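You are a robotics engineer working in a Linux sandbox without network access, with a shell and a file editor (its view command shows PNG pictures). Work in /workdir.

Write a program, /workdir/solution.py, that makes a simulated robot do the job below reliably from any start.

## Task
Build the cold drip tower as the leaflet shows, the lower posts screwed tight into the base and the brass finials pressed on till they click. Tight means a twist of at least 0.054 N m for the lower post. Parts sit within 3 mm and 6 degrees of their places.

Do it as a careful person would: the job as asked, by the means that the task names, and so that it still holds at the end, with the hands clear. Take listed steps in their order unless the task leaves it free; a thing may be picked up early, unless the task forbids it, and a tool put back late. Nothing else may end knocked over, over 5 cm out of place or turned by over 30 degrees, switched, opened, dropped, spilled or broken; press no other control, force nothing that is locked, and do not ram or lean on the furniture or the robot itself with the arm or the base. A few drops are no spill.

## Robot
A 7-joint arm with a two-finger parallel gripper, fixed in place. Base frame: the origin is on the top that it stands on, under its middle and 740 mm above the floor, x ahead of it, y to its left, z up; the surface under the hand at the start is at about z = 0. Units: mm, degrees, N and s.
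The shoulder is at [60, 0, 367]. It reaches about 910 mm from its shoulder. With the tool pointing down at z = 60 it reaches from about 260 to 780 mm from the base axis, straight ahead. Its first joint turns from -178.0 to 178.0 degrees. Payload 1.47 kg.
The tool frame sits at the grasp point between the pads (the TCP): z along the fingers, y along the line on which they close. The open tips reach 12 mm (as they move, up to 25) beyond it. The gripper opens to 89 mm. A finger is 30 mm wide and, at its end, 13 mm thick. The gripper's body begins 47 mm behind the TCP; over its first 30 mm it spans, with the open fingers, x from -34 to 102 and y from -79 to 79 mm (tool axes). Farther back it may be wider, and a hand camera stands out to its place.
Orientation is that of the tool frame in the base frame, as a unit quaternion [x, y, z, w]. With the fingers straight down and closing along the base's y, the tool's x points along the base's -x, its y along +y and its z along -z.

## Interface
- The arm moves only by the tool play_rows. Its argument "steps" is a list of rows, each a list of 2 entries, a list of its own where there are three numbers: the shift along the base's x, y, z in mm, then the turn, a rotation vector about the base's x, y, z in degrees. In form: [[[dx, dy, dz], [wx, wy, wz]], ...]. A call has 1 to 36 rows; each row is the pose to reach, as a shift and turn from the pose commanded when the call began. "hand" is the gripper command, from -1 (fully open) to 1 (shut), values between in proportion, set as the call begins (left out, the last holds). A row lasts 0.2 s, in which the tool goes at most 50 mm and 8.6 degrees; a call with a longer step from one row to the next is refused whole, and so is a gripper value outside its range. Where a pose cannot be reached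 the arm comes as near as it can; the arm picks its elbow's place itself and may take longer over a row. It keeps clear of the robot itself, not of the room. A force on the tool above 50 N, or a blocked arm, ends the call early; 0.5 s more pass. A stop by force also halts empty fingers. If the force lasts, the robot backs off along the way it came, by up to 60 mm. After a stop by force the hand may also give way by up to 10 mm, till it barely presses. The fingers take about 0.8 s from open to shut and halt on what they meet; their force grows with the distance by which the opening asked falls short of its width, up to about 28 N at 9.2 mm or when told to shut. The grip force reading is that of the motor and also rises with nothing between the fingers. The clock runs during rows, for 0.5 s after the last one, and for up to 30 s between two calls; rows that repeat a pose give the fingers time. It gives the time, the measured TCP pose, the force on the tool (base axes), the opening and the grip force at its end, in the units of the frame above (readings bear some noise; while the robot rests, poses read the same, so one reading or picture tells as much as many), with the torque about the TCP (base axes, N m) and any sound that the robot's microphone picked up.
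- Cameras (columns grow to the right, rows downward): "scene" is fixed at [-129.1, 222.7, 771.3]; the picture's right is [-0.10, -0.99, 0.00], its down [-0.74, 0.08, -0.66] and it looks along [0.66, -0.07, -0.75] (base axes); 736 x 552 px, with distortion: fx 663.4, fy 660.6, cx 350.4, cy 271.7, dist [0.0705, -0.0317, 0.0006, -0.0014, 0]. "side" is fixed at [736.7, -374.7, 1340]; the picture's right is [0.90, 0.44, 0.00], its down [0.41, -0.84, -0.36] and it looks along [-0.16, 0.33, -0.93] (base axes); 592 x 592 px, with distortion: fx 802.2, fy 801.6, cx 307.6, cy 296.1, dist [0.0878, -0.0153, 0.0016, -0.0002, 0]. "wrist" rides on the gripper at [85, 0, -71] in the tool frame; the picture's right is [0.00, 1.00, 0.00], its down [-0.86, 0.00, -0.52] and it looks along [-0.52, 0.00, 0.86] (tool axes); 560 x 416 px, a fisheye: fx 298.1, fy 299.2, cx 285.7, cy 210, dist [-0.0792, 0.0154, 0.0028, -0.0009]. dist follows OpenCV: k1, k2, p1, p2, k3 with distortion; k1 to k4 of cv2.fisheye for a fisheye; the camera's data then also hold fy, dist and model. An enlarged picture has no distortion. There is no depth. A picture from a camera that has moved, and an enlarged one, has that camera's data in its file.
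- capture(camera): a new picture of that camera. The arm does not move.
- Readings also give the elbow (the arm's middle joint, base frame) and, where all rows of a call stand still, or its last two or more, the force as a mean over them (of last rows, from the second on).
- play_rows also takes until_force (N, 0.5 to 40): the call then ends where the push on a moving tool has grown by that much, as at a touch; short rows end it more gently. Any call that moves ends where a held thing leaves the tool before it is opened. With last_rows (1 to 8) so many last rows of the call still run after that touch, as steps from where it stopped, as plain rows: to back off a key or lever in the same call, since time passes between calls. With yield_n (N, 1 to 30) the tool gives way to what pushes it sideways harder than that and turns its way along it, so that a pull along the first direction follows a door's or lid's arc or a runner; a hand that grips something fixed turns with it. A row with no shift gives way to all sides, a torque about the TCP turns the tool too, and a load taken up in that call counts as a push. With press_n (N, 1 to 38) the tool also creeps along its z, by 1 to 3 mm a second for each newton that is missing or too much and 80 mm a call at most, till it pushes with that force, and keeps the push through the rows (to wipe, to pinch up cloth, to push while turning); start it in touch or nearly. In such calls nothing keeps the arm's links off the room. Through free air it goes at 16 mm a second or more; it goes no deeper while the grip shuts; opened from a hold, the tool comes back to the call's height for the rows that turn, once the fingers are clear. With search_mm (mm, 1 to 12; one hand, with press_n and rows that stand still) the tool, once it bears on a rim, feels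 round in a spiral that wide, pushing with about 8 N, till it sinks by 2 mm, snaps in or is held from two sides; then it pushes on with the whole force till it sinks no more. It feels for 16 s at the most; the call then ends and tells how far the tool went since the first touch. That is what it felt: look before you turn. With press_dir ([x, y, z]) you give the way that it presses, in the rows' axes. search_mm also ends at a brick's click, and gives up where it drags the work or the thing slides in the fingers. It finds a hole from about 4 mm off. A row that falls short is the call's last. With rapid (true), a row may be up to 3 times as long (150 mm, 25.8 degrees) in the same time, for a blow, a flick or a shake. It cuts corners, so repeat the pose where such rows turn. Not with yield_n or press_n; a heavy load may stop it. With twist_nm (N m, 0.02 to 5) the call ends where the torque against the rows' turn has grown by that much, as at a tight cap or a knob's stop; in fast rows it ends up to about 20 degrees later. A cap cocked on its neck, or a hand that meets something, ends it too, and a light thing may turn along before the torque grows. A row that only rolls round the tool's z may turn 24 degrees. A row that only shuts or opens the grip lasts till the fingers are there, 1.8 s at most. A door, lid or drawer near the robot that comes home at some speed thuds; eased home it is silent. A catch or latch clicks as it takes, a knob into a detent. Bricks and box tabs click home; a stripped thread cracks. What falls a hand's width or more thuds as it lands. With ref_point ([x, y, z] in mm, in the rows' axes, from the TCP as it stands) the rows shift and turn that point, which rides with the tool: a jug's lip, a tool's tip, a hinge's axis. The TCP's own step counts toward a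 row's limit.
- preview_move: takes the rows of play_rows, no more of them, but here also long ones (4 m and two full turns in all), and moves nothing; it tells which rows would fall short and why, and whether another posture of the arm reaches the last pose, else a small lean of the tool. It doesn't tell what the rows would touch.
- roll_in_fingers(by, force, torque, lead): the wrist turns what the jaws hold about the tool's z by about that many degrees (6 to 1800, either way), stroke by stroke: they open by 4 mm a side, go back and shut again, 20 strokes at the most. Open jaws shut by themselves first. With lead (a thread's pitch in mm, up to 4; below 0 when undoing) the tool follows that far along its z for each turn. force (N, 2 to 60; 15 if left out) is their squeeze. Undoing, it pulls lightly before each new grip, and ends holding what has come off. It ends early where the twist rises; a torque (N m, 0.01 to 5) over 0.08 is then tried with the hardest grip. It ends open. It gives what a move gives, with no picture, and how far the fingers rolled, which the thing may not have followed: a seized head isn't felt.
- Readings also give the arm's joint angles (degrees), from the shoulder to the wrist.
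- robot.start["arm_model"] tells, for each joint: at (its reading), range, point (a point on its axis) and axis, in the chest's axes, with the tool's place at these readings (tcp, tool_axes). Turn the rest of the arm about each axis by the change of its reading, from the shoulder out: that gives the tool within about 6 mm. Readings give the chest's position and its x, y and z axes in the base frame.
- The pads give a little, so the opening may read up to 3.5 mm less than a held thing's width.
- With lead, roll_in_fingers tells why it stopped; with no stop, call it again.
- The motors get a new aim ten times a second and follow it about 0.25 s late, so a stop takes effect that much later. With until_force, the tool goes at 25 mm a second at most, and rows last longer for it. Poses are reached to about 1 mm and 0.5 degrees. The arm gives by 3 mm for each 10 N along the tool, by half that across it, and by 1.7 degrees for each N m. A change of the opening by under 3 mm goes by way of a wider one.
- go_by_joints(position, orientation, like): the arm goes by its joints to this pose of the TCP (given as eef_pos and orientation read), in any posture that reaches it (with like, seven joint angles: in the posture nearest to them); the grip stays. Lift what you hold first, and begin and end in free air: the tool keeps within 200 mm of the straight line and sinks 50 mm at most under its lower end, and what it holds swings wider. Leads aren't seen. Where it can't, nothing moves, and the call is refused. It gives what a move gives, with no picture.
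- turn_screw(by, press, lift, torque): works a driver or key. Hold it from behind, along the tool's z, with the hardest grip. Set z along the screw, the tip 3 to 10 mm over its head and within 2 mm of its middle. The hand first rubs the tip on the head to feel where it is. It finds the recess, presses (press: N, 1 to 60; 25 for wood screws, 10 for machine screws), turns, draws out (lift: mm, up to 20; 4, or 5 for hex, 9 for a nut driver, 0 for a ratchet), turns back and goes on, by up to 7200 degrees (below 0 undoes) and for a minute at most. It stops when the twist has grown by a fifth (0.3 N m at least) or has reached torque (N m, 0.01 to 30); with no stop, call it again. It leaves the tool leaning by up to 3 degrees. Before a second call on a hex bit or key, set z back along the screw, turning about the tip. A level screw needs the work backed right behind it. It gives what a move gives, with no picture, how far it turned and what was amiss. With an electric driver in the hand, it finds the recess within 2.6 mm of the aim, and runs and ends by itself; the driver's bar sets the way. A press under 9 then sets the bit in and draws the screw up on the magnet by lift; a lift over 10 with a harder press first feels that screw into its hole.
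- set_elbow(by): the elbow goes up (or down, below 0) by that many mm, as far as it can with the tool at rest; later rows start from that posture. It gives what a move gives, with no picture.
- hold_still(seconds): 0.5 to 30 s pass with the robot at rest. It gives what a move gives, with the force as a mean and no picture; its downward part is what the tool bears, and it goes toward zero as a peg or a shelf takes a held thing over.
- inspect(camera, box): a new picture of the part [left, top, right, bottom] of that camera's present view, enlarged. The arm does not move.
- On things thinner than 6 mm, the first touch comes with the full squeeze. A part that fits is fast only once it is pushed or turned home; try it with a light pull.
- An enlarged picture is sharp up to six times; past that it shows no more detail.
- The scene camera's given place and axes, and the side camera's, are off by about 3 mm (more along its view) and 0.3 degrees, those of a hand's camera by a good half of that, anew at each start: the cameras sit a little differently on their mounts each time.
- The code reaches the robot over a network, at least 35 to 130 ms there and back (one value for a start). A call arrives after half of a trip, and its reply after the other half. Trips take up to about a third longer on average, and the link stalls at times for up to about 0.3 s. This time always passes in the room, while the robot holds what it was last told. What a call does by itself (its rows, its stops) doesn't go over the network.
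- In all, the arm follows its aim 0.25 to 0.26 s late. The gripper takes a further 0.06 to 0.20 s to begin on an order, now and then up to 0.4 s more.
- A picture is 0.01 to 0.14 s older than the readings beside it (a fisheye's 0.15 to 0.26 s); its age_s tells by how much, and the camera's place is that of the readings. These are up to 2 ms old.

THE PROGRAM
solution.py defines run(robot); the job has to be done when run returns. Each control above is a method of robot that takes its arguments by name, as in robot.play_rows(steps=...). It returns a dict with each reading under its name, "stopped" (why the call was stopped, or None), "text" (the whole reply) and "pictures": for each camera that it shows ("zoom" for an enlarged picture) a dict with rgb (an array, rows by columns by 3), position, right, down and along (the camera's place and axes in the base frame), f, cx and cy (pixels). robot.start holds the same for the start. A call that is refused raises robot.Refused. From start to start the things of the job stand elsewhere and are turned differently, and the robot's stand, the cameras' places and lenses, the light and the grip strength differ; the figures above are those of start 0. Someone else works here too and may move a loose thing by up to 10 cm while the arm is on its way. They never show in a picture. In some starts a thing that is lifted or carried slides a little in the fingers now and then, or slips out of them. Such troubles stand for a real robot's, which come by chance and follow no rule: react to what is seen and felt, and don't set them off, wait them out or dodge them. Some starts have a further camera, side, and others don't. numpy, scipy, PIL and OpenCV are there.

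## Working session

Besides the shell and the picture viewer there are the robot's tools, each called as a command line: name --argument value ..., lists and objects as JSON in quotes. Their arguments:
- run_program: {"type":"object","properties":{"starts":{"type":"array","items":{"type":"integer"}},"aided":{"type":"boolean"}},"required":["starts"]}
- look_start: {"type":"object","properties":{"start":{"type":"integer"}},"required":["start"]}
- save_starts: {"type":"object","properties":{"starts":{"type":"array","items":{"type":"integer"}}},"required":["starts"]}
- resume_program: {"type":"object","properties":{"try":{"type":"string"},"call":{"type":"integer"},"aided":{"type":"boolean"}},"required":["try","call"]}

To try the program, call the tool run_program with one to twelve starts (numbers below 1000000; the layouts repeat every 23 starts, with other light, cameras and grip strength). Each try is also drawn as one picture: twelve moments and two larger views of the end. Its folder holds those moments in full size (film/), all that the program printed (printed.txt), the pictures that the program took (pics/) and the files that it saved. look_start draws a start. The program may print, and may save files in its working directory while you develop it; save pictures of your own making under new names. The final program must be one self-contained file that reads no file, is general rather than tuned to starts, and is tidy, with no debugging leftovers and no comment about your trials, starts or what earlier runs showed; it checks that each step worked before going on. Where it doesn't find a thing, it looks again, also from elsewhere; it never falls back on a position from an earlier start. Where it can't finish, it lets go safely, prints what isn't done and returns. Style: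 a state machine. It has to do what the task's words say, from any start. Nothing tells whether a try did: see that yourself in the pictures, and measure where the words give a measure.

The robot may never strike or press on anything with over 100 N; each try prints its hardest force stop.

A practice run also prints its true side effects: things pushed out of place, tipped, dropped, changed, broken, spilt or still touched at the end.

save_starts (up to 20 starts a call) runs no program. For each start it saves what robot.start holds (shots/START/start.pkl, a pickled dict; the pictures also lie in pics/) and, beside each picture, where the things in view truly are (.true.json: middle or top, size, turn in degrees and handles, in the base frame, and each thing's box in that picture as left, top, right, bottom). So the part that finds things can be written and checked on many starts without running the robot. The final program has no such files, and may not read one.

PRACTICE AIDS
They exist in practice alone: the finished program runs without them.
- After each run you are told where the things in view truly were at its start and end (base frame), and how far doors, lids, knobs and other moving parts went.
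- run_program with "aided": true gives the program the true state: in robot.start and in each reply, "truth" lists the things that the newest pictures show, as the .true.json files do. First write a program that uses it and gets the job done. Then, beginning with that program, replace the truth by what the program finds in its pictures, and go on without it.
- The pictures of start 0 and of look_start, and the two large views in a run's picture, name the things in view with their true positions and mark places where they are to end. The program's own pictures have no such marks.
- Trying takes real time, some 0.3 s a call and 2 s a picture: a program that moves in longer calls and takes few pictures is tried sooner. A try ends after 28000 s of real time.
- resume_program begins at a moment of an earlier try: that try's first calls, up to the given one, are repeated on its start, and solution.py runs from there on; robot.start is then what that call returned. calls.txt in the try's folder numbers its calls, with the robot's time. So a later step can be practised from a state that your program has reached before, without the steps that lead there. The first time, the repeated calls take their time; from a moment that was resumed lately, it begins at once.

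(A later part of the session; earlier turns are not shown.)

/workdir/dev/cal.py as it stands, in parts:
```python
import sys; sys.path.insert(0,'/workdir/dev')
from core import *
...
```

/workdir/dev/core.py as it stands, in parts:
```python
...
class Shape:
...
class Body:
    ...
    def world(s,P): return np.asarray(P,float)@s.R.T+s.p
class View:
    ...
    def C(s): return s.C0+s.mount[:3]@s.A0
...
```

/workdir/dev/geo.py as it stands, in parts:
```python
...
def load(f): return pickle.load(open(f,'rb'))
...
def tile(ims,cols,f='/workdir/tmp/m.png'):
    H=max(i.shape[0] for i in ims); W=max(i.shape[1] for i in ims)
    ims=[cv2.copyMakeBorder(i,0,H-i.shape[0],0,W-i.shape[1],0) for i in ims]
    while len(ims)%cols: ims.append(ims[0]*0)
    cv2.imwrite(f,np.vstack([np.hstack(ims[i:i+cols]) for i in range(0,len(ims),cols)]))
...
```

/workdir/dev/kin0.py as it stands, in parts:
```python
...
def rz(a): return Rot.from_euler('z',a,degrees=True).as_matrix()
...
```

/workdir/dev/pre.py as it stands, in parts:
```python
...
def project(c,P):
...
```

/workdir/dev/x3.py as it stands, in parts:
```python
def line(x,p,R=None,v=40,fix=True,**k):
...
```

View /workdir/tmp/m.png

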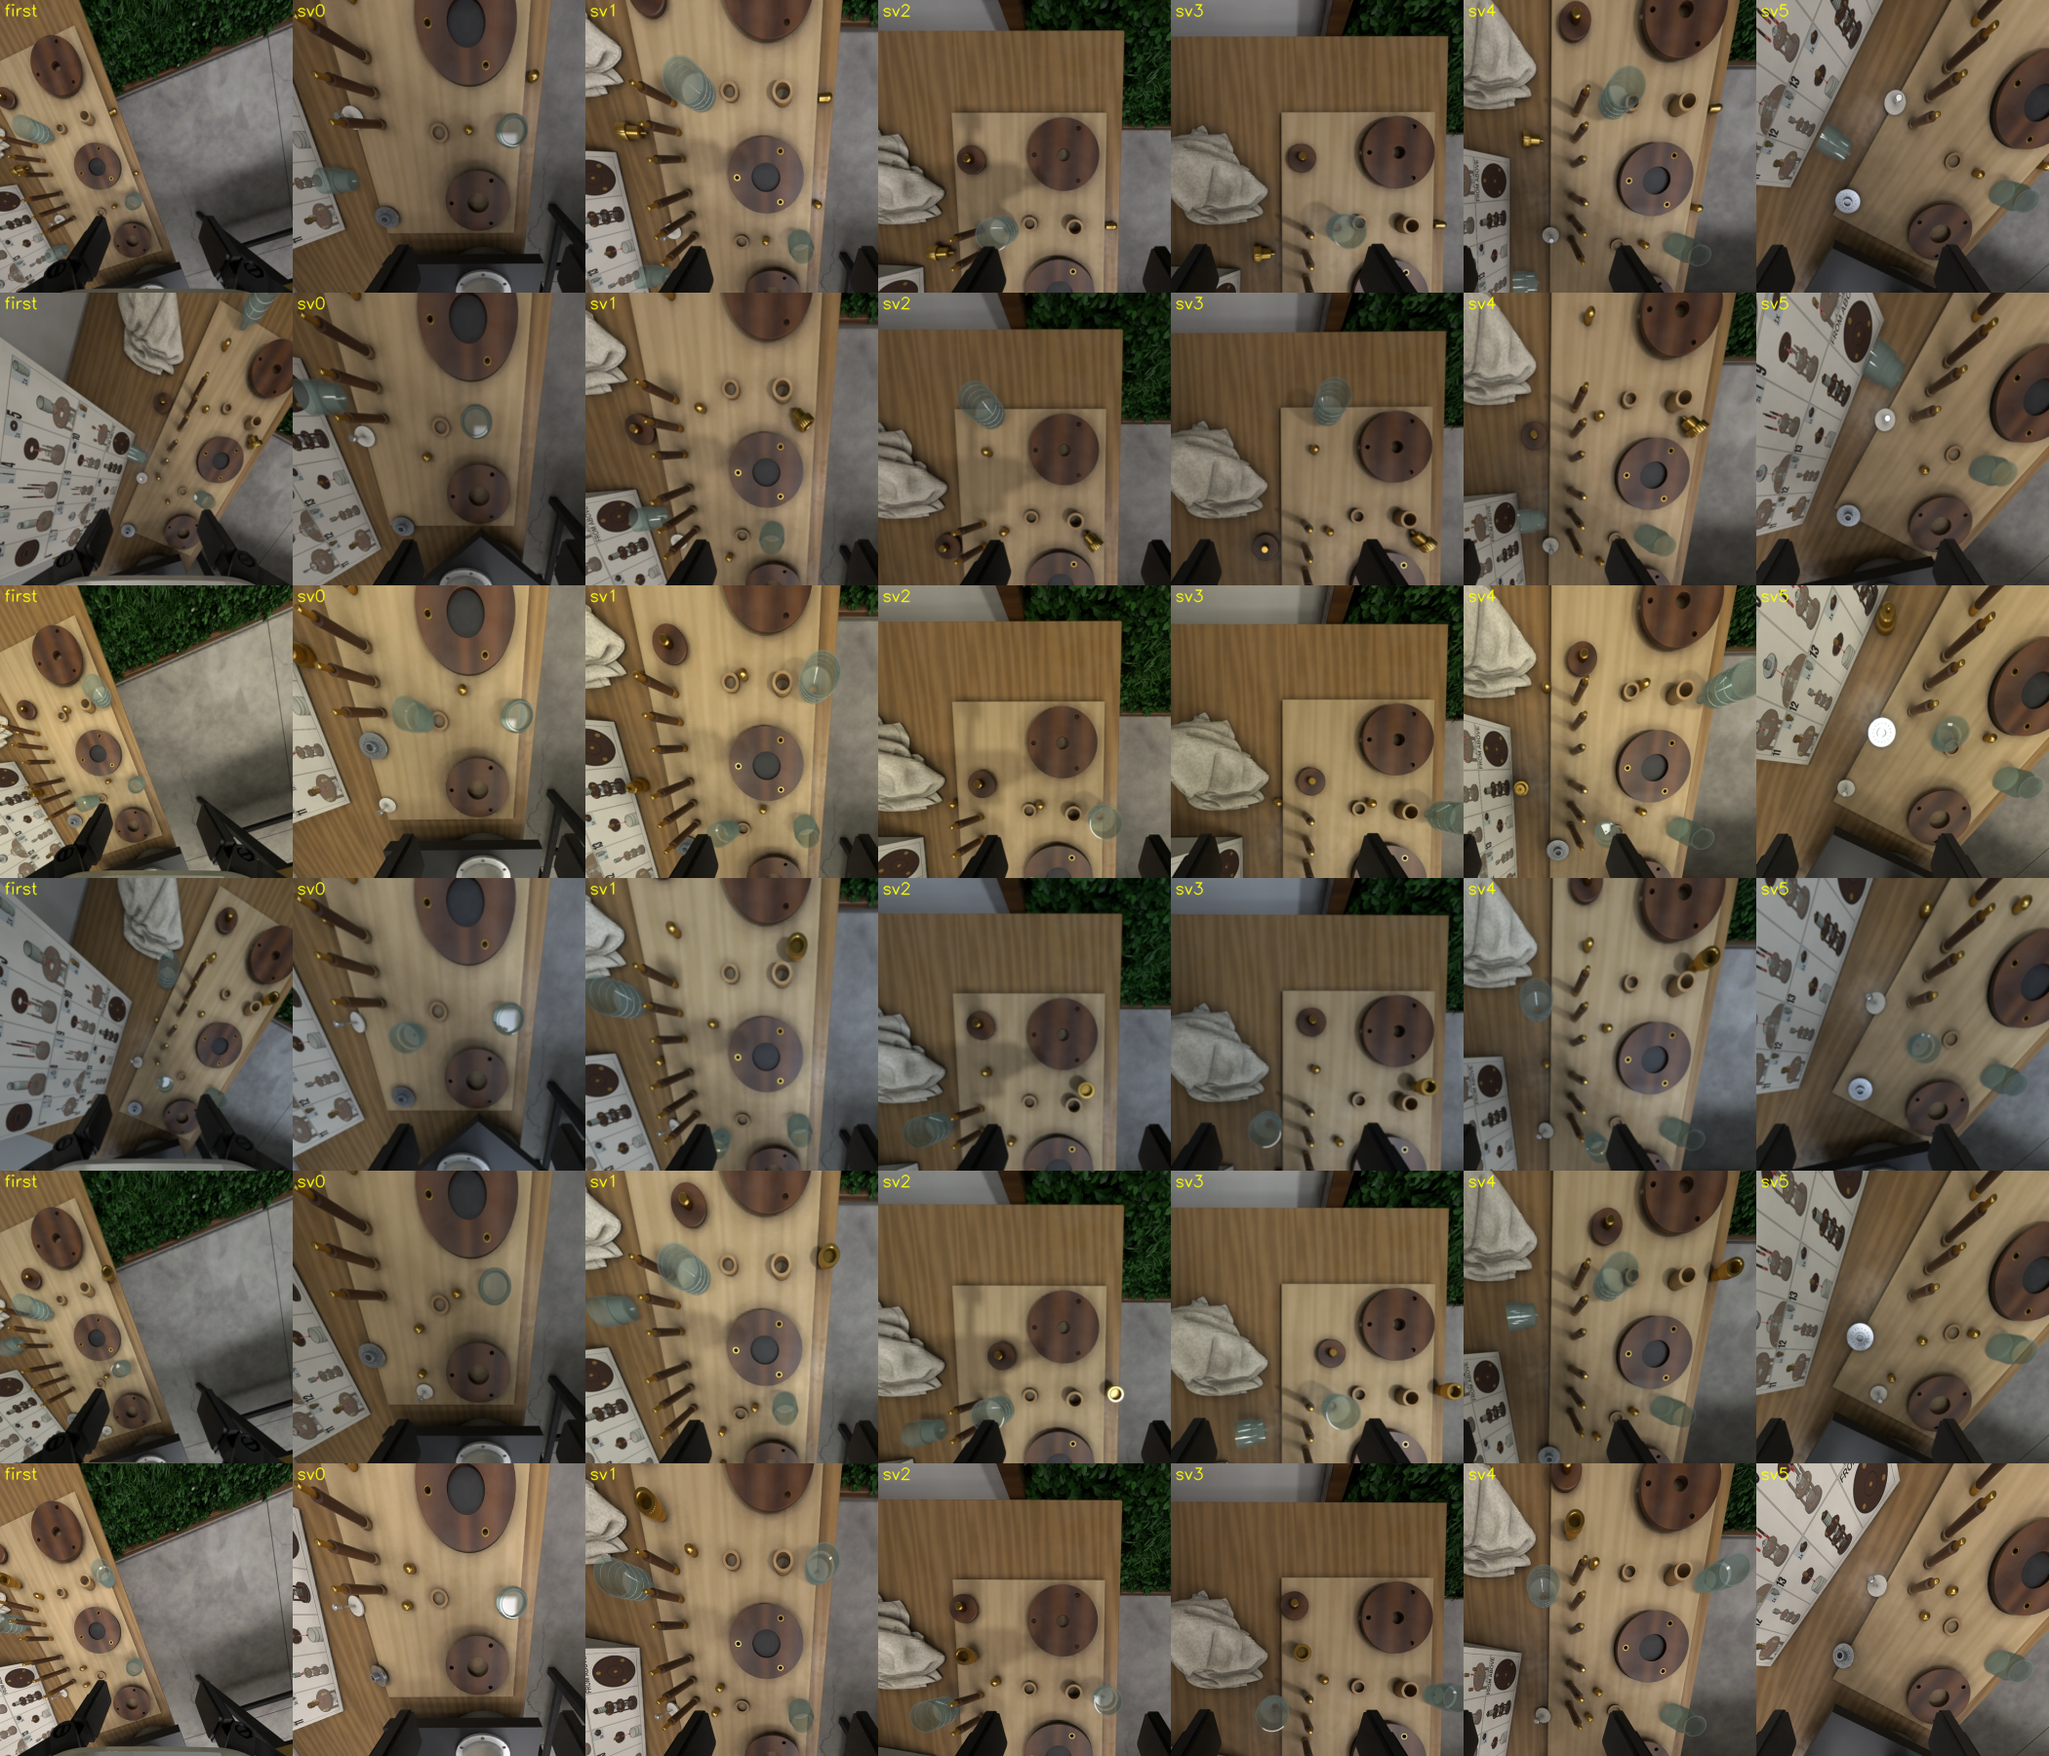

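```bash
cd /workdir; cat > dev/shapes0.py <<'E'
def three(h,r): return [(58*np.cos(a),58*np.sin(a),h,r) for a in np.radians([90,210,330])]
BALL=[(9*np.cos(a),15.1+8.9*np.sin(a)) for a in np.radians([-15,0,20,40,60,80])]
S=dict(
base=Shape([(0,0),(75.7,0),(75.7,20),(29,20),(29,11),(0,11)],rings=three(20,4.3)+three(20,6.3)+[(0,0,11.3,75.7)]),
wide=Shape([(23.8,0),(71,0),(71,8),(23.8,8),(23.8,0)],rings=three(8,4.75)),
narrow=Shape([(12.7,0),(71,0),(71,8),(12.7,8),(12.7,0)],rings=three(8,4.75)),
carafe=Shape([(0,0),(26,0),(28,2),(28,44),(21,58),(21,62),(23,68),(21,68),(19,62),(19,58),(26,44),(26,4),(0,4)],True),
grounds=Shape([(2,0),(5,0),(5,6),(21.5,6),(23,7.5),(23,30),(27,30),(27,63.3),(24.6,63.3),(24.6,34),(20.6,34),(20.6,9.5),(2,9.5),(2,0)],True),
water=Shape([(7,0),(10,0),(10,16),(29,34),(29,86),(26.7,86),(26.7,35),(7,17),(7,0)],True,[(0,0,h,29) for h in(46,60,74)]),
filter=Shape([(0,0),(18.3,0),(19.5,1.2),(19.5,4.7),(2,4.7),(2,32),(6,32),(6,42.5),(4.5,44),(0,44)]),
spreader=Shape([(0,0),(22.5,0),(24,1.5),(24,6),(27,6),(27,8.8),(10,8.8),(10,21),(7,21),(7,9),(0,9)]),
valve=Shape([(0,0),(2,0),(3,1),(3,10),(10,10),(12,12),(12,31),(17,31),(17,44.6),(16,46),(11.6,46),(10.4,45),(10.4,30),(0,30)]),
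lid=Shape([(0,0),(24.7,0),(26.2,1.5),(26.2,7.5),(29,7.5),(29,12),(27.5,13.5),(8,13.5),(8,27.2),(6.2,29),(0,29)]),
finial=Shape([(0,0),(7.85,0),(7.85,10.2)]+BALL+[(0,24)]),
lower=Shape([(0,0),(4,0),(4,11),(7.5,11),(7.5,99),(4,99),(4,121.7),(2.7,123),(0,123)]),
upper=Shape([(0,0),(7.5,0),(7.5,80),(4,80),(4,98.8),(2.8,100),(0,100)],rings=[(0,0,18,7.5)]))
NAMES={'upper post':'upper','lower post':'lower','wide holed shelf':'wide','narrow holed shelf':'narrow','small glass carafe':'carafe','grounds glass':'grounds','ceramic filter':'filter','drip spreader':'spreader','brass drip valve':'valve','water glass':'water','walnut tower lid':'lid','brass finial':'finial','drip tower base':'base'}
E
cat > tmp/col.py <<'E'
import sys,glob; sys.path.insert(0,'/workdir/dev')
from cal import *
exec(open('dev/shapes0.py').read())
from kin0 import rz
def mask(v,b):
    m=np.zeros(v.rgb.shape[:2],np.uint8); f=np.linspace(0,2*np.pi,24); e=np.stack([np.cos(f),np.sin(f),0*f],1)
    U=[v.project(b.world(e*r+h*Z)) for r,h in b.shape.rh]
    for a,c in zip(U,U[1:]): cv2.fillConvexPoly(m,cv2.convexHull(np.round(np.r_[a,c]*8).astype(np.int32)),1,8,3)
    return m
X=[];Y=[];RUN=[]
for run in sorted(glob.glob('runs/009*')+glob.glob('runs/010*')):
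    D=[load(f'{run}/sv{i}.pkl') for i in range(6)]; T={}
    for d in D:
        for t in d['truth']: T[(t['name'],round(t['centre'][0]/9),round(t['centre'][1]/9))]=t
    T=list(T.values()); a=[t for t in T if t['name']=='wide holed shelf'][0]['yaw']; B=rz(a)
    vs=[View(d['pic']) for d in D]; Xs=[];Ys=[];bd=[]
    for v in vs:
        H,W=v.rgb.shape[:2]; u=np.stack(np.meshgrid(np.arange(W),np.arange(H)),-1); r=np.concatenate([(u-v.c)/v.f,np.ones((H,W,1))],-1)@v.A
        P=(v.C+r*((6-v.C[2])/r[...,2:]))@B
        lab=np.full((H,W),-1); lab[(P[...,0]>170)&(P[...,0]<1000)&(P[...,1]>-100)&(P[...,1]<285)]=5
        lab[(P[...,0]>170)&(P[...,0]<915)&(P[...,1]>-65)&(P[...,1]<230)]=0
        bodies=[(NAMES[t['name']],t) for t in T if t['name'] in NAMES]; cnt=np.zeros((H,W),int); put=[]
        for n,t in bodies+[('base',dict(centre=B@[540,21,22],tilt=0))]+[('lower',dict(centre=B@[505,193,75.5],tilt=0))]:
            b=Body(S[n],np.array(t['centre'])-Z*S[n].height/2); m=mask(v,b); big=cv2.dilate(m,np.ones((9,9) if t['tilt']<3 else (61,61)))>0; cnt+=big
            if t['tilt']<3 and n not in('lower','upper'): put.append((cv2.erode(m,np.ones((7,7)))>0,dict(finial=1,valve=1,lid=2,wide=2,narrow=2,base=2,carafe=3,grounds=3,water=3,filter=4,spreader=4)[n]))
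        lab[cnt>0]=-1
        for m,k in put: lab[m&(cnt==1)]=k
        lab[470:]=-1
        bd.append(v.img[lab==0])
        for k in range(6):
            px=v.img[lab==k]; px=px[np.random.permutation(len(px))[:400]]; Xs.append(px); Ys.append(np.full(len(px),k))
    w=np.median(np.concatenate(bd),0); print(run,w,np.log(w[0]/w[1]).round(3),np.log(w[1]/w[2]).round(3),[np.median(b[:,1]).round() for b in bd])
    X.append((np.concatenate(Xs)+3)/(w+3)); Y.append(np.concatenate(Ys))
X=np.log(np.concatenate(X)); Y=np.concatenate(Y); np.savez('tmp/col.npz',X=X,Y=Y)
F=np.c_[X[:,0]-X[:,1],X[:,1]-X[:,2],X[:,1]]
col=[(120,200,230),(0,140,255),(60,60,200),(200,220,0),(255,255,255),(0,160,0)]
ims=[]
for (i,j,ri,rj) in((0,1,(-.45,.7),(-.7,2)),(0,2,(-.45,.7),(-2.5,1)),(1,2,(-.7,2),(-2.5,1))):
    im=np.zeros((700,700,3),np.uint8); o=np.random.permutation(len(Y))[:70000]
    for t in np.arange(-3,3,.1 if i==0 else .25): x=int((t-ri[0])/(ri[1]-ri[0])*700); cv2.line(im,(x,0),(x,700),(50,50,50)); cv2.putText(im,'%.2f'%t,(x,10),0,.35,(255,255,255))
    for t in np.arange(-3,3,.25): y=int((rj[1]-t)/(rj[1]-rj[0])*700); cv2.line(im,(0,y),(700,y),(50,50,50)); cv2.putText(im,'%.2f'%t,(0,y),0,.35,(255,255,255))
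    x=np.clip((F[o,i]-ri[0])/(ri[1]-ri[0])*700,0,699).astype(int); y=np.clip((rj[1]-F[o,j])/(rj[1]-rj[0])*700,0,699).astype(int); im[y,x]=np.array(col)[Y[o]]; ims.append(im)
tile(ims,3)
E
python3 tmp/col.py
```

```text
runs/009_start17 [136.18 115.8   87.74] 0.162 0.277 [np.float32(101.0), np.float32(130.0), np.float32(111.0), np.float32(118.0), np.float32(128.0), np.float32(112.0)]
runs/009_start20 [156.6  133.3  100.91] 0.161 0.278 [np.float32(145.0), np.float32(137.0), np.float32(122.0), np.float32(122.0), np.float32(135.0), np.float32(134.0)]
runs/009_start4 [141.57 121.    92.91] 0.157 0.264 [np.float32(106.0), np.float32(140.0), np.float32(122.0), np.float32(126.0), np.float32(129.0), np.float32(112.0)]
runs/009_start6 [162.48 138.3  101.01] 0.161 0.314 [np.float32(117.0), np.float32(150.0), np.float32(130.0), np.float32(153.0), np.float32(152.0), np.float32(124.0)]
runs/010_start0 [171.29 132.36  89.84] 0.258 0.387 [np.float32(133.0), np.float32(133.0), np.float32(125.0), np.float32(137.0), np.float32(139.0), np.float32(125.0)]
runs/010_start1 [127.45 110.33  83.89] 0.144 0.274 [np.float32(105.0), np.float32(110.0), np.float32(108.0), np.float32(114.0), np.float32(113.0), np.float32(111.0)]
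runs/010_start10 [158.26 134.81 101.17] 0.16 0.287 [np.float32(118.0), np.float32(140.0), np.float32(139.0), np.float32(148.0), np.float32(153.0), np.float32(114.0)]
runs/010_start11 [139.92 117.63  85.94] 0.173 0.314 [np.float32(105.0), np.float32(121.0), np.float32(125.0), np.float32(141.0), np.float32(129.0), np.float32(111.0)]
runs/010_start12 [143.71 125.81  94.66] 0.133 0.284 [np.float32(108.0), np.float32(150.0), np.float32(132.0), np.float32(141.0), np.float32(126.0), np.float32(115.0)]
runs/010_start2 [165.93 142.85  99.76] 0.15 0.359 [np.float32(143.0), np.float32(152.0), np.float32(132.0), np.float32(139.0), np.float32(152.0), np.float32(131.0)]
runs/010_start21 [149.24 128.45  94.93] 0.15 0.302 [np.float32(117.0), np.float32(137.0), np.float32(120.0), np.float32(142.0), np.float32(143.0), np.float32(109.0)]
runs/010_start3 [145.41 125.01  92.01] 0.151 0.307 [np.float32(119.0), np.float32(133.0), np.float32(114.0), np.float32(133.0), np.float32(130.0), np.float32(120.0)]
runs/010_start5 [186.95 165.97 131.83] 0.119 0.23 [np.float32(179.0), np.float32(167.0), np.float32(164.0), np.float32(171.0), np.float32(176.0), np.float32(137.0)]
runs/010_start7 [141.8  119.45  87.79] 0.172 0.308 [np.float32(106.0), np.float32(149.0), np.float32(112.0), np.float32(132.0), np.float32(121.0), np.float32(111.0)]
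runs/010_start8 [144.24 121.55  89.49] 0.171 0.306 [np.float32(118.0), np.float32(121.0), np.float32(128.0), np.float32(123.0), np.float32(132.0), np.float32(115.0)]
runs/010_start9 [132.83 120.96  98.34] 0.094 0.207 [np.float32(114.0), np.float32(137.0), np.float32(114.0), np.float32(121.0), np.float32(131.0), np.float32(108.0)]
```

View /workdir/tmp/m.png

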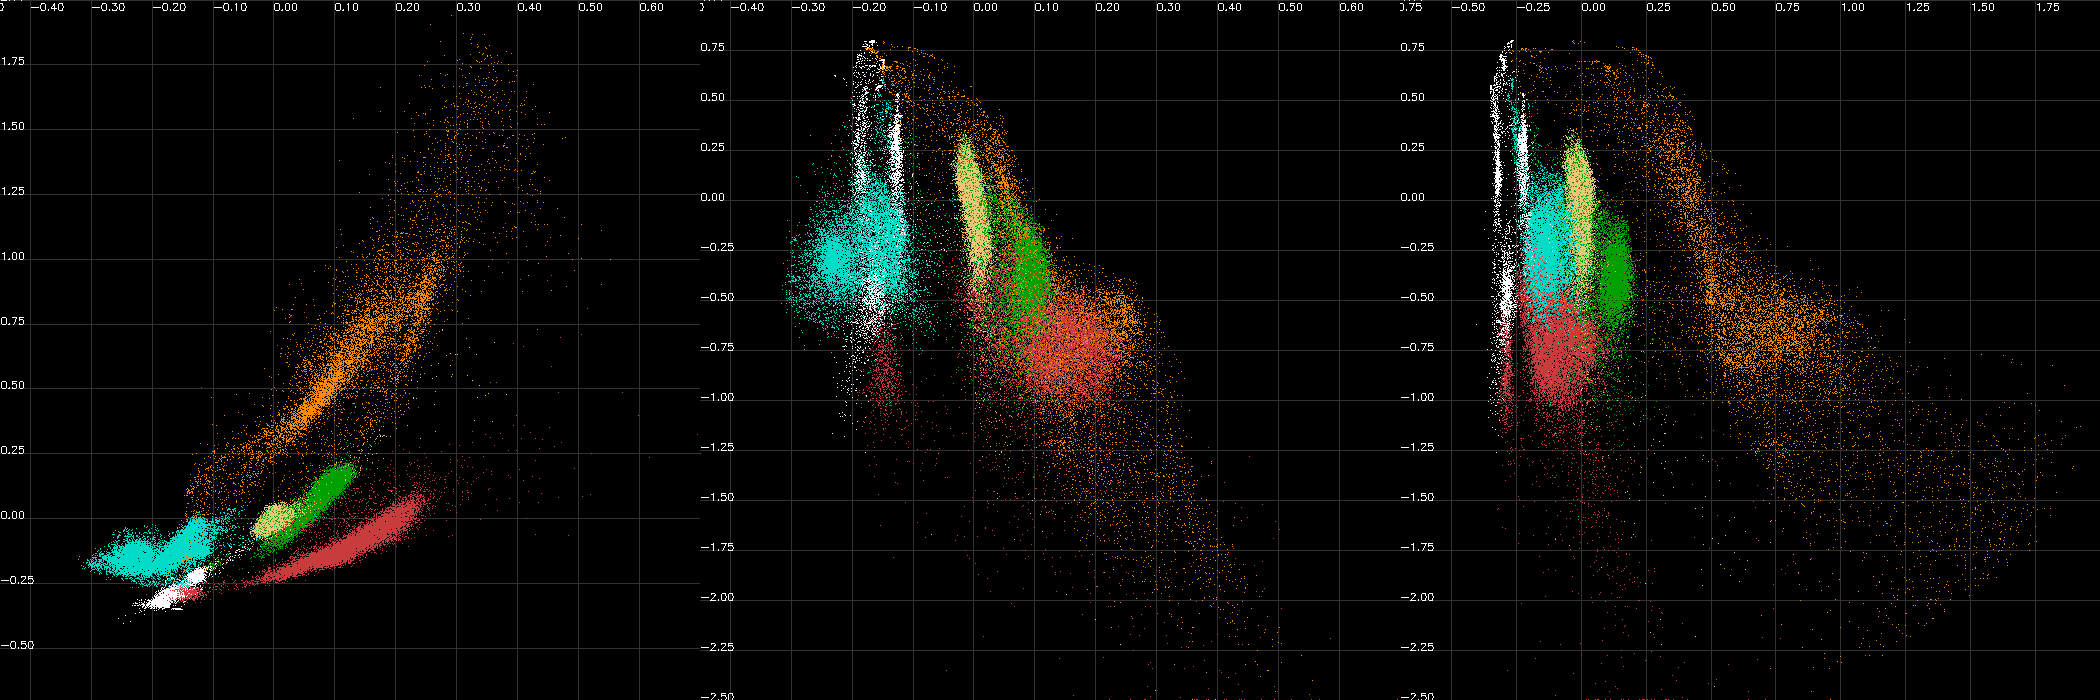

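```bash
cd /workdir; ls; ls dev tmp | head -120; wc -l dev/*.py; cat dev/core.py
```

```text
dev
pics
runs
shots
solution.py
src
start0
tmp
dev:
cal.py
core.py
e1.py
e2.py
e3.py
e4.py
geo.py
kin.py
kin0.py
mont.py
pre.py
shapes0.py
t1.py
x2.py
x3.py
xlib.py

tmp:
a.png
a1.py
b.png
c1.py
c2.py
col.npz
col.py
k1.py
leaf.png
m.png
m0.png
m1.png
m2.png
m21.npy
m3.png
mont.py
ps.log
tr.py
   41 dev/cal.py
   91 dev/core.py
   12 dev/e1.py
   23 dev/e2.py
   24 dev/e3.py
   32 dev/e4.py
   42 dev/geo.py
   45 dev/kin.py
   35 dev/kin0.py
   10 dev/mont.py
  163 dev/pre.py
   17 dev/shapes0.py
   14 dev/t1.py
   11 dev/x2.py
   41 dev/x3.py
   66 dev/xlib.py
  667 total
import numpy as np, cv2
from scipy.spatial.transform import Rotation as Rot
Z=np.array([0.,0.,1.])
def unit(v):
    v=np.asarray(v,float); return v/(np.linalg.norm(v,axis=-1,keepdims=True)+1e-12)
def rotv(w): return cv2.Rodrigues(np.asarray(w,float))[0]
class Shape:
    def __init__(s,outline,clear=False,rings=()):
        s.rh=np.array(outline,float); s.clear=clear; s.rings=list(rings)
        s.d=np.diff(s.rh,axis=0); s.n=unit(s.d[:,::-1]*[1,-1])
        s.height=s.rh[:,1].max(); s.radius=s.rh[:,0].max()
    def hits(s,P,V):
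        vz=np.where(np.abs(V[:,2])<1e-4,1e-4,V[:,2])[:,None]
        t0=(s.rh[:-1,1]-P[:,2:])/vz; dt=s.d[:,1]/vz
        ax,ay=P[:,:1]+t0*V[:,:1],P[:,1:2]+t0*V[:,1:2]; bx,by=dt*V[:,:1],dt*V[:,1:2]
        r,dr=s.rh[:-1,0],s.d[:,0]
        a=bx*bx+by*by-dr*dr+1e-12; b=ax*bx+ay*by-r*dr; c=ax*ax+ay*ay-r*r
        disc=b*b-a*c; q=np.sqrt(np.maximum(disc,0)); out=np.zeros(len(P),bool)
        for k in((-b+q)/a,(-b-q)/a):
            t=t0+k*dt; out|=((disc>0)&(k>=0)&(k<=1)&(t>0)&(t<1)).any(1)
        return out
    def contour(s,cam,gap):
        D,a0,H=np.hypot(cam[0],cam[1])+1e-9,np.arctan2(cam[1],cam[0]),cam[2]
        P,T,N,I=[],[],[],[]
        def circle(r):
            f=np.linspace(0,2*np.pi,max(10,int(2*np.pi*r/gap)),endpoint=False)
            return f,np.stack([np.cos(f),np.sin(f),0*f],1)
        for i in range(1,len(s.rh)-1):
            r,h=s.rh[i]; f,e=circle(r); n0,n1=s.n[i-1],s.n[i]
            if n0@n1>.8:
                u=D*np.cos(f-a0)-r; e=e[(n0[0]*u+n0[1]*(H-h))*(n1[0]*u+n1[1]*(H-h))<0]
            m=unit(n0+n1)
            P.append(e*r+h*Z); T.append(np.cross(Z,e)); N.append(e*m[0]+m[1]*Z); I.append(np.full(len(e),float(i)))
        for i,((r,h),(dr,dh),(nr,nh)) in enumerate(zip(s.rh,s.d,s.n)):
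            if abs(nr)<1e-6 or(nr<0 and not s.clear): continue
            c=(nr*r-nh*(H-h))/(nr*D)
            if abs(c)>=1: continue
            m=max(1,int(np.hypot(dr,dh)/gap)); k=((np.arange(m)+.5)/m)[:,None]
            for f in(a0+np.arccos(c),a0-np.arccos(c)):
                e=np.array([np.cos(f),np.sin(f),0])
                P.append((r+k*dr)*e+(h+k*dh)*Z); T.append(np.tile(unit(dr*e+dh*Z),(m,1))); N.append(np.tile(nr*e+nh*Z,(m,1))); I.append(i+k[:,0])
        for j,(x,y,h,r) in enumerate(s.rings):
            f,e=circle(r); P.append(e*r+[x,y,h]); T.append(np.cross(Z,e)); N.append(e if x==y==0 else 0*e+Z); I.append(np.full(len(e),-1.-j))
        P,T,N,I=map(np.concatenate,(P,T,N,I))
        if not s.clear:
            Q=P+.12*N; ok=~s.hits(Q,cam-Q); P,T,I=P[ok],T[ok],I[ok]
        return P,T,I
class Body:
    def __init__(s,shape,p,R=None): s.shape=shape; s.p=np.array(p,float); s.R=np.eye(3) if R is None else R
    def local(s,P): return (P-s.p)@s.R
    def world(s,P): return np.asarray(P,float)@s.R.T+s.p
class View:
    def __init__(s,pic,mount=None):
        s.rgb=pic['rgb']; s.img=cv2.GaussianBlur(pic['rgb'].astype(np.float32),(0,0),.8)
        s.C0=np.array(pic['position'],float); u,_,v=np.linalg.svd(np.array([pic['right'],pic['down'],pic['along']],float)); s.A0=u@v
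        s.f=pic['f']; s.c=np.array([pic['cx'],pic['cy']]); s.mount=np.zeros(6) if mount is None else mount
    @property
    def C(s): return s.C0+s.mount[:3]@s.A0
    @property
    def A(s): return rotv(s.mount[3:]).T@s.A0
    def project(s,P):
        Q=(P-s.C)@s.A.T; return s.f*Q[...,:2]/Q[...,2:]+s.c
    def sample(s,uv):
        uv=uv.astype(np.float32); return cv2.remap(s.img,uv[...,0],uv[...,1],cv2.INTER_LINEAR,borderMode=cv2.BORDER_REPLICATE)
def edges(view,body,reach,gap=4):
    C,A=view.C,view.A; px=np.linalg.norm(body.p-C)/view.f
    P,T,I=body.shape.contour(body.local(C),gap*px); P=body.world(P); T=T@body.R.T
    uv=view.project(P); ok=np.all((uv>3)&(uv<np.array(view.img.shape[1::-1])-4),1); P,T,I,uv=P[ok],T[ok],I[ok],uv[ok]
    t=unit(view.project(P+.1*T)-uv); n=t[:,::-1]*[1,-1]
    Q=(P-C)@A.T; g=view.f/Q[:,2:]*np.c_[n,-np.sum(n*Q[:,:2],1)/Q[:,2]]@A
    L=int(np.ceil(reach/px))+3; k=np.arange(-L,L+1)
    at=uv[:,None]+k[None,:,None]*n[:,None]
    prof=sum(view.sample(at+o*t[:,None]) for o in(-1.5,0,1.5))/3
    G=np.linalg.norm(prof[:,2:]-prof[:,:-2],axis=2)
    lo,mid,hi=G[:,:-2],G[:,1:-1],G[:,2:]
    S=np.where((mid>lo)&(mid>=hi),mid,0); pos=k[2:-2]+.5*(lo-hi)/np.minimum(lo-2*mid+hi,-1e-6)
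    S=S/(prof[:,2:-2].mean(2)+25)
    top=np.argsort(-S,1)[:,:6]; S=np.take_along_axis(S,top,1); pos=np.take_along_axis(pos,top,1)
    W=S**2/(S**2+.06**2)
    return dict(P=P,g=g,pos=np.where(S>0,pos,0),W=W,px=px,I=I,uv=uv,n=n)
def weigh(e,shift,sig):
    w=e['W']*np.exp(-.5*((e['pos']-shift[:,None])/sig)**2); t=w.sum(1)
    return (w*e['pos']).sum(1)/(t+1e-9),t/(t+.15),w.max(1)
def draw(view,bodies,k=1):
    im=cv2.resize(view.rgb[...,::-1],None,fx=k,fy=k,interpolation=cv2.INTER_CUBIC).copy()
    for b in bodies:
        px=np.linalg.norm(b.p-view.C)/view.f
        P,_,_=b.shape.contour(b.local(view.C),4*px)
        for u in (view.project(b.world(P))+.5)*k-.5:
            if np.all(np.abs(u)<5000): cv2.circle(im,(int(round(u[0]*16)),int(round(u[1]*16))),10,(0,0,255),-1,cv2.LINE_AA,4)
    return im
```

```bash
cd /workdir; cat dev/shapes0.py; cat dev/cal.py; cat dev/kin0.py
```

```text
def three(h,r): return [(58*np.cos(a),58*np.sin(a),h,r) for a in np.radians([90,210,330])]
BALL=[(9*np.cos(a),15.1+8.9*np.sin(a)) for a in np.radians([-15,0,20,40,60,80])]
S=dict(
base=Shape([(0,0),(75.7,0),(75.7,20),(29,20),(29,11),(0,11)],rings=three(20,4.3)+three(20,6.3)+[(0,0,11.3,75.7)]),
wide=Shape([(23.8,0),(71,0),(71,8),(23.8,8),(23.8,0)],rings=three(8,4.75)),
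narrow=Shape([(12.7,0),(71,0),(71,8),(12.7,8),(12.7,0)],rings=three(8,4.75)),
carafe=Shape([(0,0),(26,0),(28,2),(28,44),(21,58),(21,62),(23,68),(21,68),(19,62),(19,58),(26,44),(26,4),(0,4)],True),
grounds=Shape([(2,0),(5,0),(5,6),(21.5,6),(23,7.5),(23,30),(27,30),(27,63.3),(24.6,63.3),(24.6,34),(20.6,34),(20.6,9.5),(2,9.5),(2,0)],True),
water=Shape([(7,0),(10,0),(10,16),(29,34),(29,86),(26.7,86),(26.7,35),(7,17),(7,0)],True,[(0,0,h,29) for h in(46,60,74)]),
filter=Shape([(0,0),(18.3,0),(19.5,1.2),(19.5,4.7),(2,4.7),(2,32),(6,32),(6,42.5),(4.5,44),(0,44)]),
spreader=Shape([(0,0),(22.5,0),(24,1.5),(24,6),(27,6),(27,8.8),(10,8.8),(10,21),(7,21),(7,9),(0,9)]),
valve=Shape([(0,0),(2,0),(3,1),(3,10),(10,10),(12,12),(12,31),(17,31),(17,44.6),(16,46),(11.6,46),(10.4,45),(10.4,30),(0,30)]),
lid=Shape([(0,0),(24.7,0),(26.2,1.5),(26.2,7.5),(29,7.5),(29,12),(27.5,13.5),(8,13.5),(8,27.2),(6.2,29),(0,29)]),
finial=Shape([(0,0),(7.85,0),(7.85,10.2)]+BALL+[(0,24)]),
lower=Shape([(0,0),(4,0),(4,11),(7.5,11),(7.5,99),(4,99),(4,121.7),(2.7,123),(0,123)]),
upper=Shape([(0,0),(7.5,0),(7.5,80),(4,80),(4,98.8),(2.8,100),(0,100)],rings=[(0,0,18,7.5)]))
NAMES={'upper post':'upper','lower post':'lower','wide holed shelf':'wide','narrow holed shelf':'narrow','small glass carafe':'carafe','grounds glass':'grounds','ceramic filter':'filter','drip spreader':'spreader','brass drip valve':'valve','water glass':'water','walnut tower lid':'lid','brass finial':'finial','drip tower base':'base'}
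import sys; sys.path.insert(0,'/workdir/dev')
from core import *
from geo import load,tile
np.set_printoptions(precision=2,suppress=True,linewidth=150)
def joint(items,mount,reaches=(5,3,1.5,.8,.8),freecam=True,off=None):
    """items: dict(make=f(x)->Body, x=array, sd=array, views=[..])"""
    for reach in reaches:
        n=6+sum(len(i['x']) for i in items); o=6; E=[]
        prior=np.r_[[1/2.]*3,[1/.003]*3] if freecam else np.full(6,1e6); cur=mount.copy() if freecam else 0*mount
        for it in items:
            x=it['x']; b=it['make'](x); prior=np.r_[prior,1/it['sd']]; cur=np.r_[cur,x-it['x0']]
            bs=[it['make'](x+1e-3*np.eye(len(x))[j]) for j in range(len(x))]
            for v in it['views']:
                e=edges(v,b,reach*1.5); g=e['g']; J=np.zeros((len(g),n))
                J[:,:3]=-g@v.A0.T; J[:,3:6]=-np.cross(e['P']-v.C,g)@v.A0.T
                L=b.local(e['P']); I=e['I']
                for j,b2 in enumerate(bs):
                    L2=L.copy(); m=I>=0; idx=np.arange(len(b.shape.rh)); dd=b2.shape.rh-b.shape.rh
                    L2[m,:2]+=unit(L[m,:2])*np.interp(I[m],idx,dd[:,0])[:,None]; L2[m,2]+=np.interp(I[m],idx,dd[:,1])
                    for k,(r1,r2) in enumerate(zip(b.shape.rings,b2.shape.rings)):
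                        m=I==-1-k; L2[m]=(L[m]-r1[:3])*r2[3]/r1[3]+r2[:3]
                    J[:,o+j]=np.sum((b2.world(L2)-e['P'])*g,1)/1e-3
                e['J']=J; E.append(e)
            o+=len(x)
        d=np.zeros(n)
        for k in range(8):
            H=np.diag(prior**2)*8; r=-8*prior**2*cur
            for e in E:
                t,w,_=weigh(e,e['J']@d,max(.7,reach/e['px']*.5*.85**k)); H+=e['J'].T@(e['J']*w[:,None]); r+=e['J'].T@(w*t)
            d=np.linalg.solve(H,r)
        mount+=d[:6]; o=6
        for it in items: it['x']=it['x']+d[o:o+len(it['x'])]; o+=len(it['x'])
    out=[]
    for e in E:
        t,w,m=weigh(e,e['J']@d,1.); out.append(m.mean())
    return np.array(out)
def item(make,x,sd,views): x=np.array(x,float); return dict(make=make,x=x,x0=x.copy(),sd=np.ones(len(x))*sd,views=views)
def V(run,names,mount):
    import os
    return [View(load(f'/workdir/runs/{run}/{n}.pkl')['pic'],mount) for n in names if os.path.exists(f'/workdir/runs/{run}/{n}.pkl')]
def tri3(r,h,rr): return [(r*np.cos(a),r*np.sin(a),h,rr) for a in np.radians([90,210,330])]
import numpy as np
from scipy.spatial.transform import Rotation as Rot
SH=np.array([60.,0,367])
UP=(52.5,293.); FO=(-77.5,342.5); HA=(76.,246.8)
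QLO=np.array([-175,-116,-175,-3,-175,-95,-175.]); QHI=np.array([175,118,175,181,175,178,175.])
def rz(a): return Rot.from_euler('z',a,degrees=True).as_matrix()
def ry(a): return Rot.from_euler('y',a,degrees=True).as_matrix()
def fk(q):
    R3=rz(q[0])@ry(q[1])@rz(q[2]); E=SH+R3@[UP[0],0,UP[1]]
    R4=R3@ry(q[3]); W=E+R4@[FO[0],0,FO[1]]
    R6=R4@rz(q[4])@ry(q[5]); p=W+R6@[-HA[0],0,HA[1]]
    return p,R6@rz(q[6]+180),E,W
def postures(p,R,step=2.):
    q7=np.repeat(np.radians(np.arange(-170,170.1,step)),2); sg=np.tile([1,-1],len(q7)//2)
    z=R[:,2]; u=np.cos(q7)[:,None]*R[:,0]-np.sin(q7)[:,None]*R[:,1]
    W=p-HA[1]*z-HA[0]*u; d=np.linalg.norm(W-SH,axis=1); n=(W-SH)/d[:,None]
    a,b=np.hypot(*UP),np.hypot(*FO); ta,tb=np.arctan2(*UP),np.arctan2(*FO)
    with np.errstate(invalid='ignore'):
        bend=np.arccos((d*d-a*a-b*b)/(2*a*b)); q4=bend+ta-tb
        gam=np.arccos((d*d+b*b-a*a)/(2*d*b))-tb
        A,B=n@z,np.sum(n*u,1)
        q6=np.arctan2(B,A)+sg*np.arccos(np.cos(gam)/np.hypot(A,B))
    q6=(q6+np.pi/2+.5)%(2*np.pi)-np.pi/2-.5
    f=np.cos(q6)[:,None]*z+np.sin(q6)[:,None]*u
    y4=np.cross(n,f)/np.sin(gam)[:,None]; x4=np.cross(y4,f)
    E=W-FO[0]*x4-FO[1]*f
    z3=np.cos(q4)[:,None]*f-np.sin(q4)[:,None]*x4
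    a6=np.cross(u,z); q5=np.arctan2(-np.sum(a6*x4,1),np.sum(a6*y4,1))
    s=np.where(np.sum(np.cross([0,0,1.],z3)*y4,1)>=0,1,-1)
    q2=s*np.arccos(np.clip(z3[:,2],-1,1)); q1=np.arctan2(s*z3[:,1],s*z3[:,0])
    y2=np.stack([-np.sin(q1),np.cos(q1),0*q1],1); x2=np.cross(y2,z3)
    q3=np.arctan2(-np.sum(y4*x2,1),np.sum(y4*y2,1))
    Q=np.degrees(np.stack([q1,q2,q3,q4,q5,q6,q7],1))
    ok=np.all((Q>QLO+3)&(Q<QHI-3),1)
    return Q[ok],E[ok],W[ok]
```

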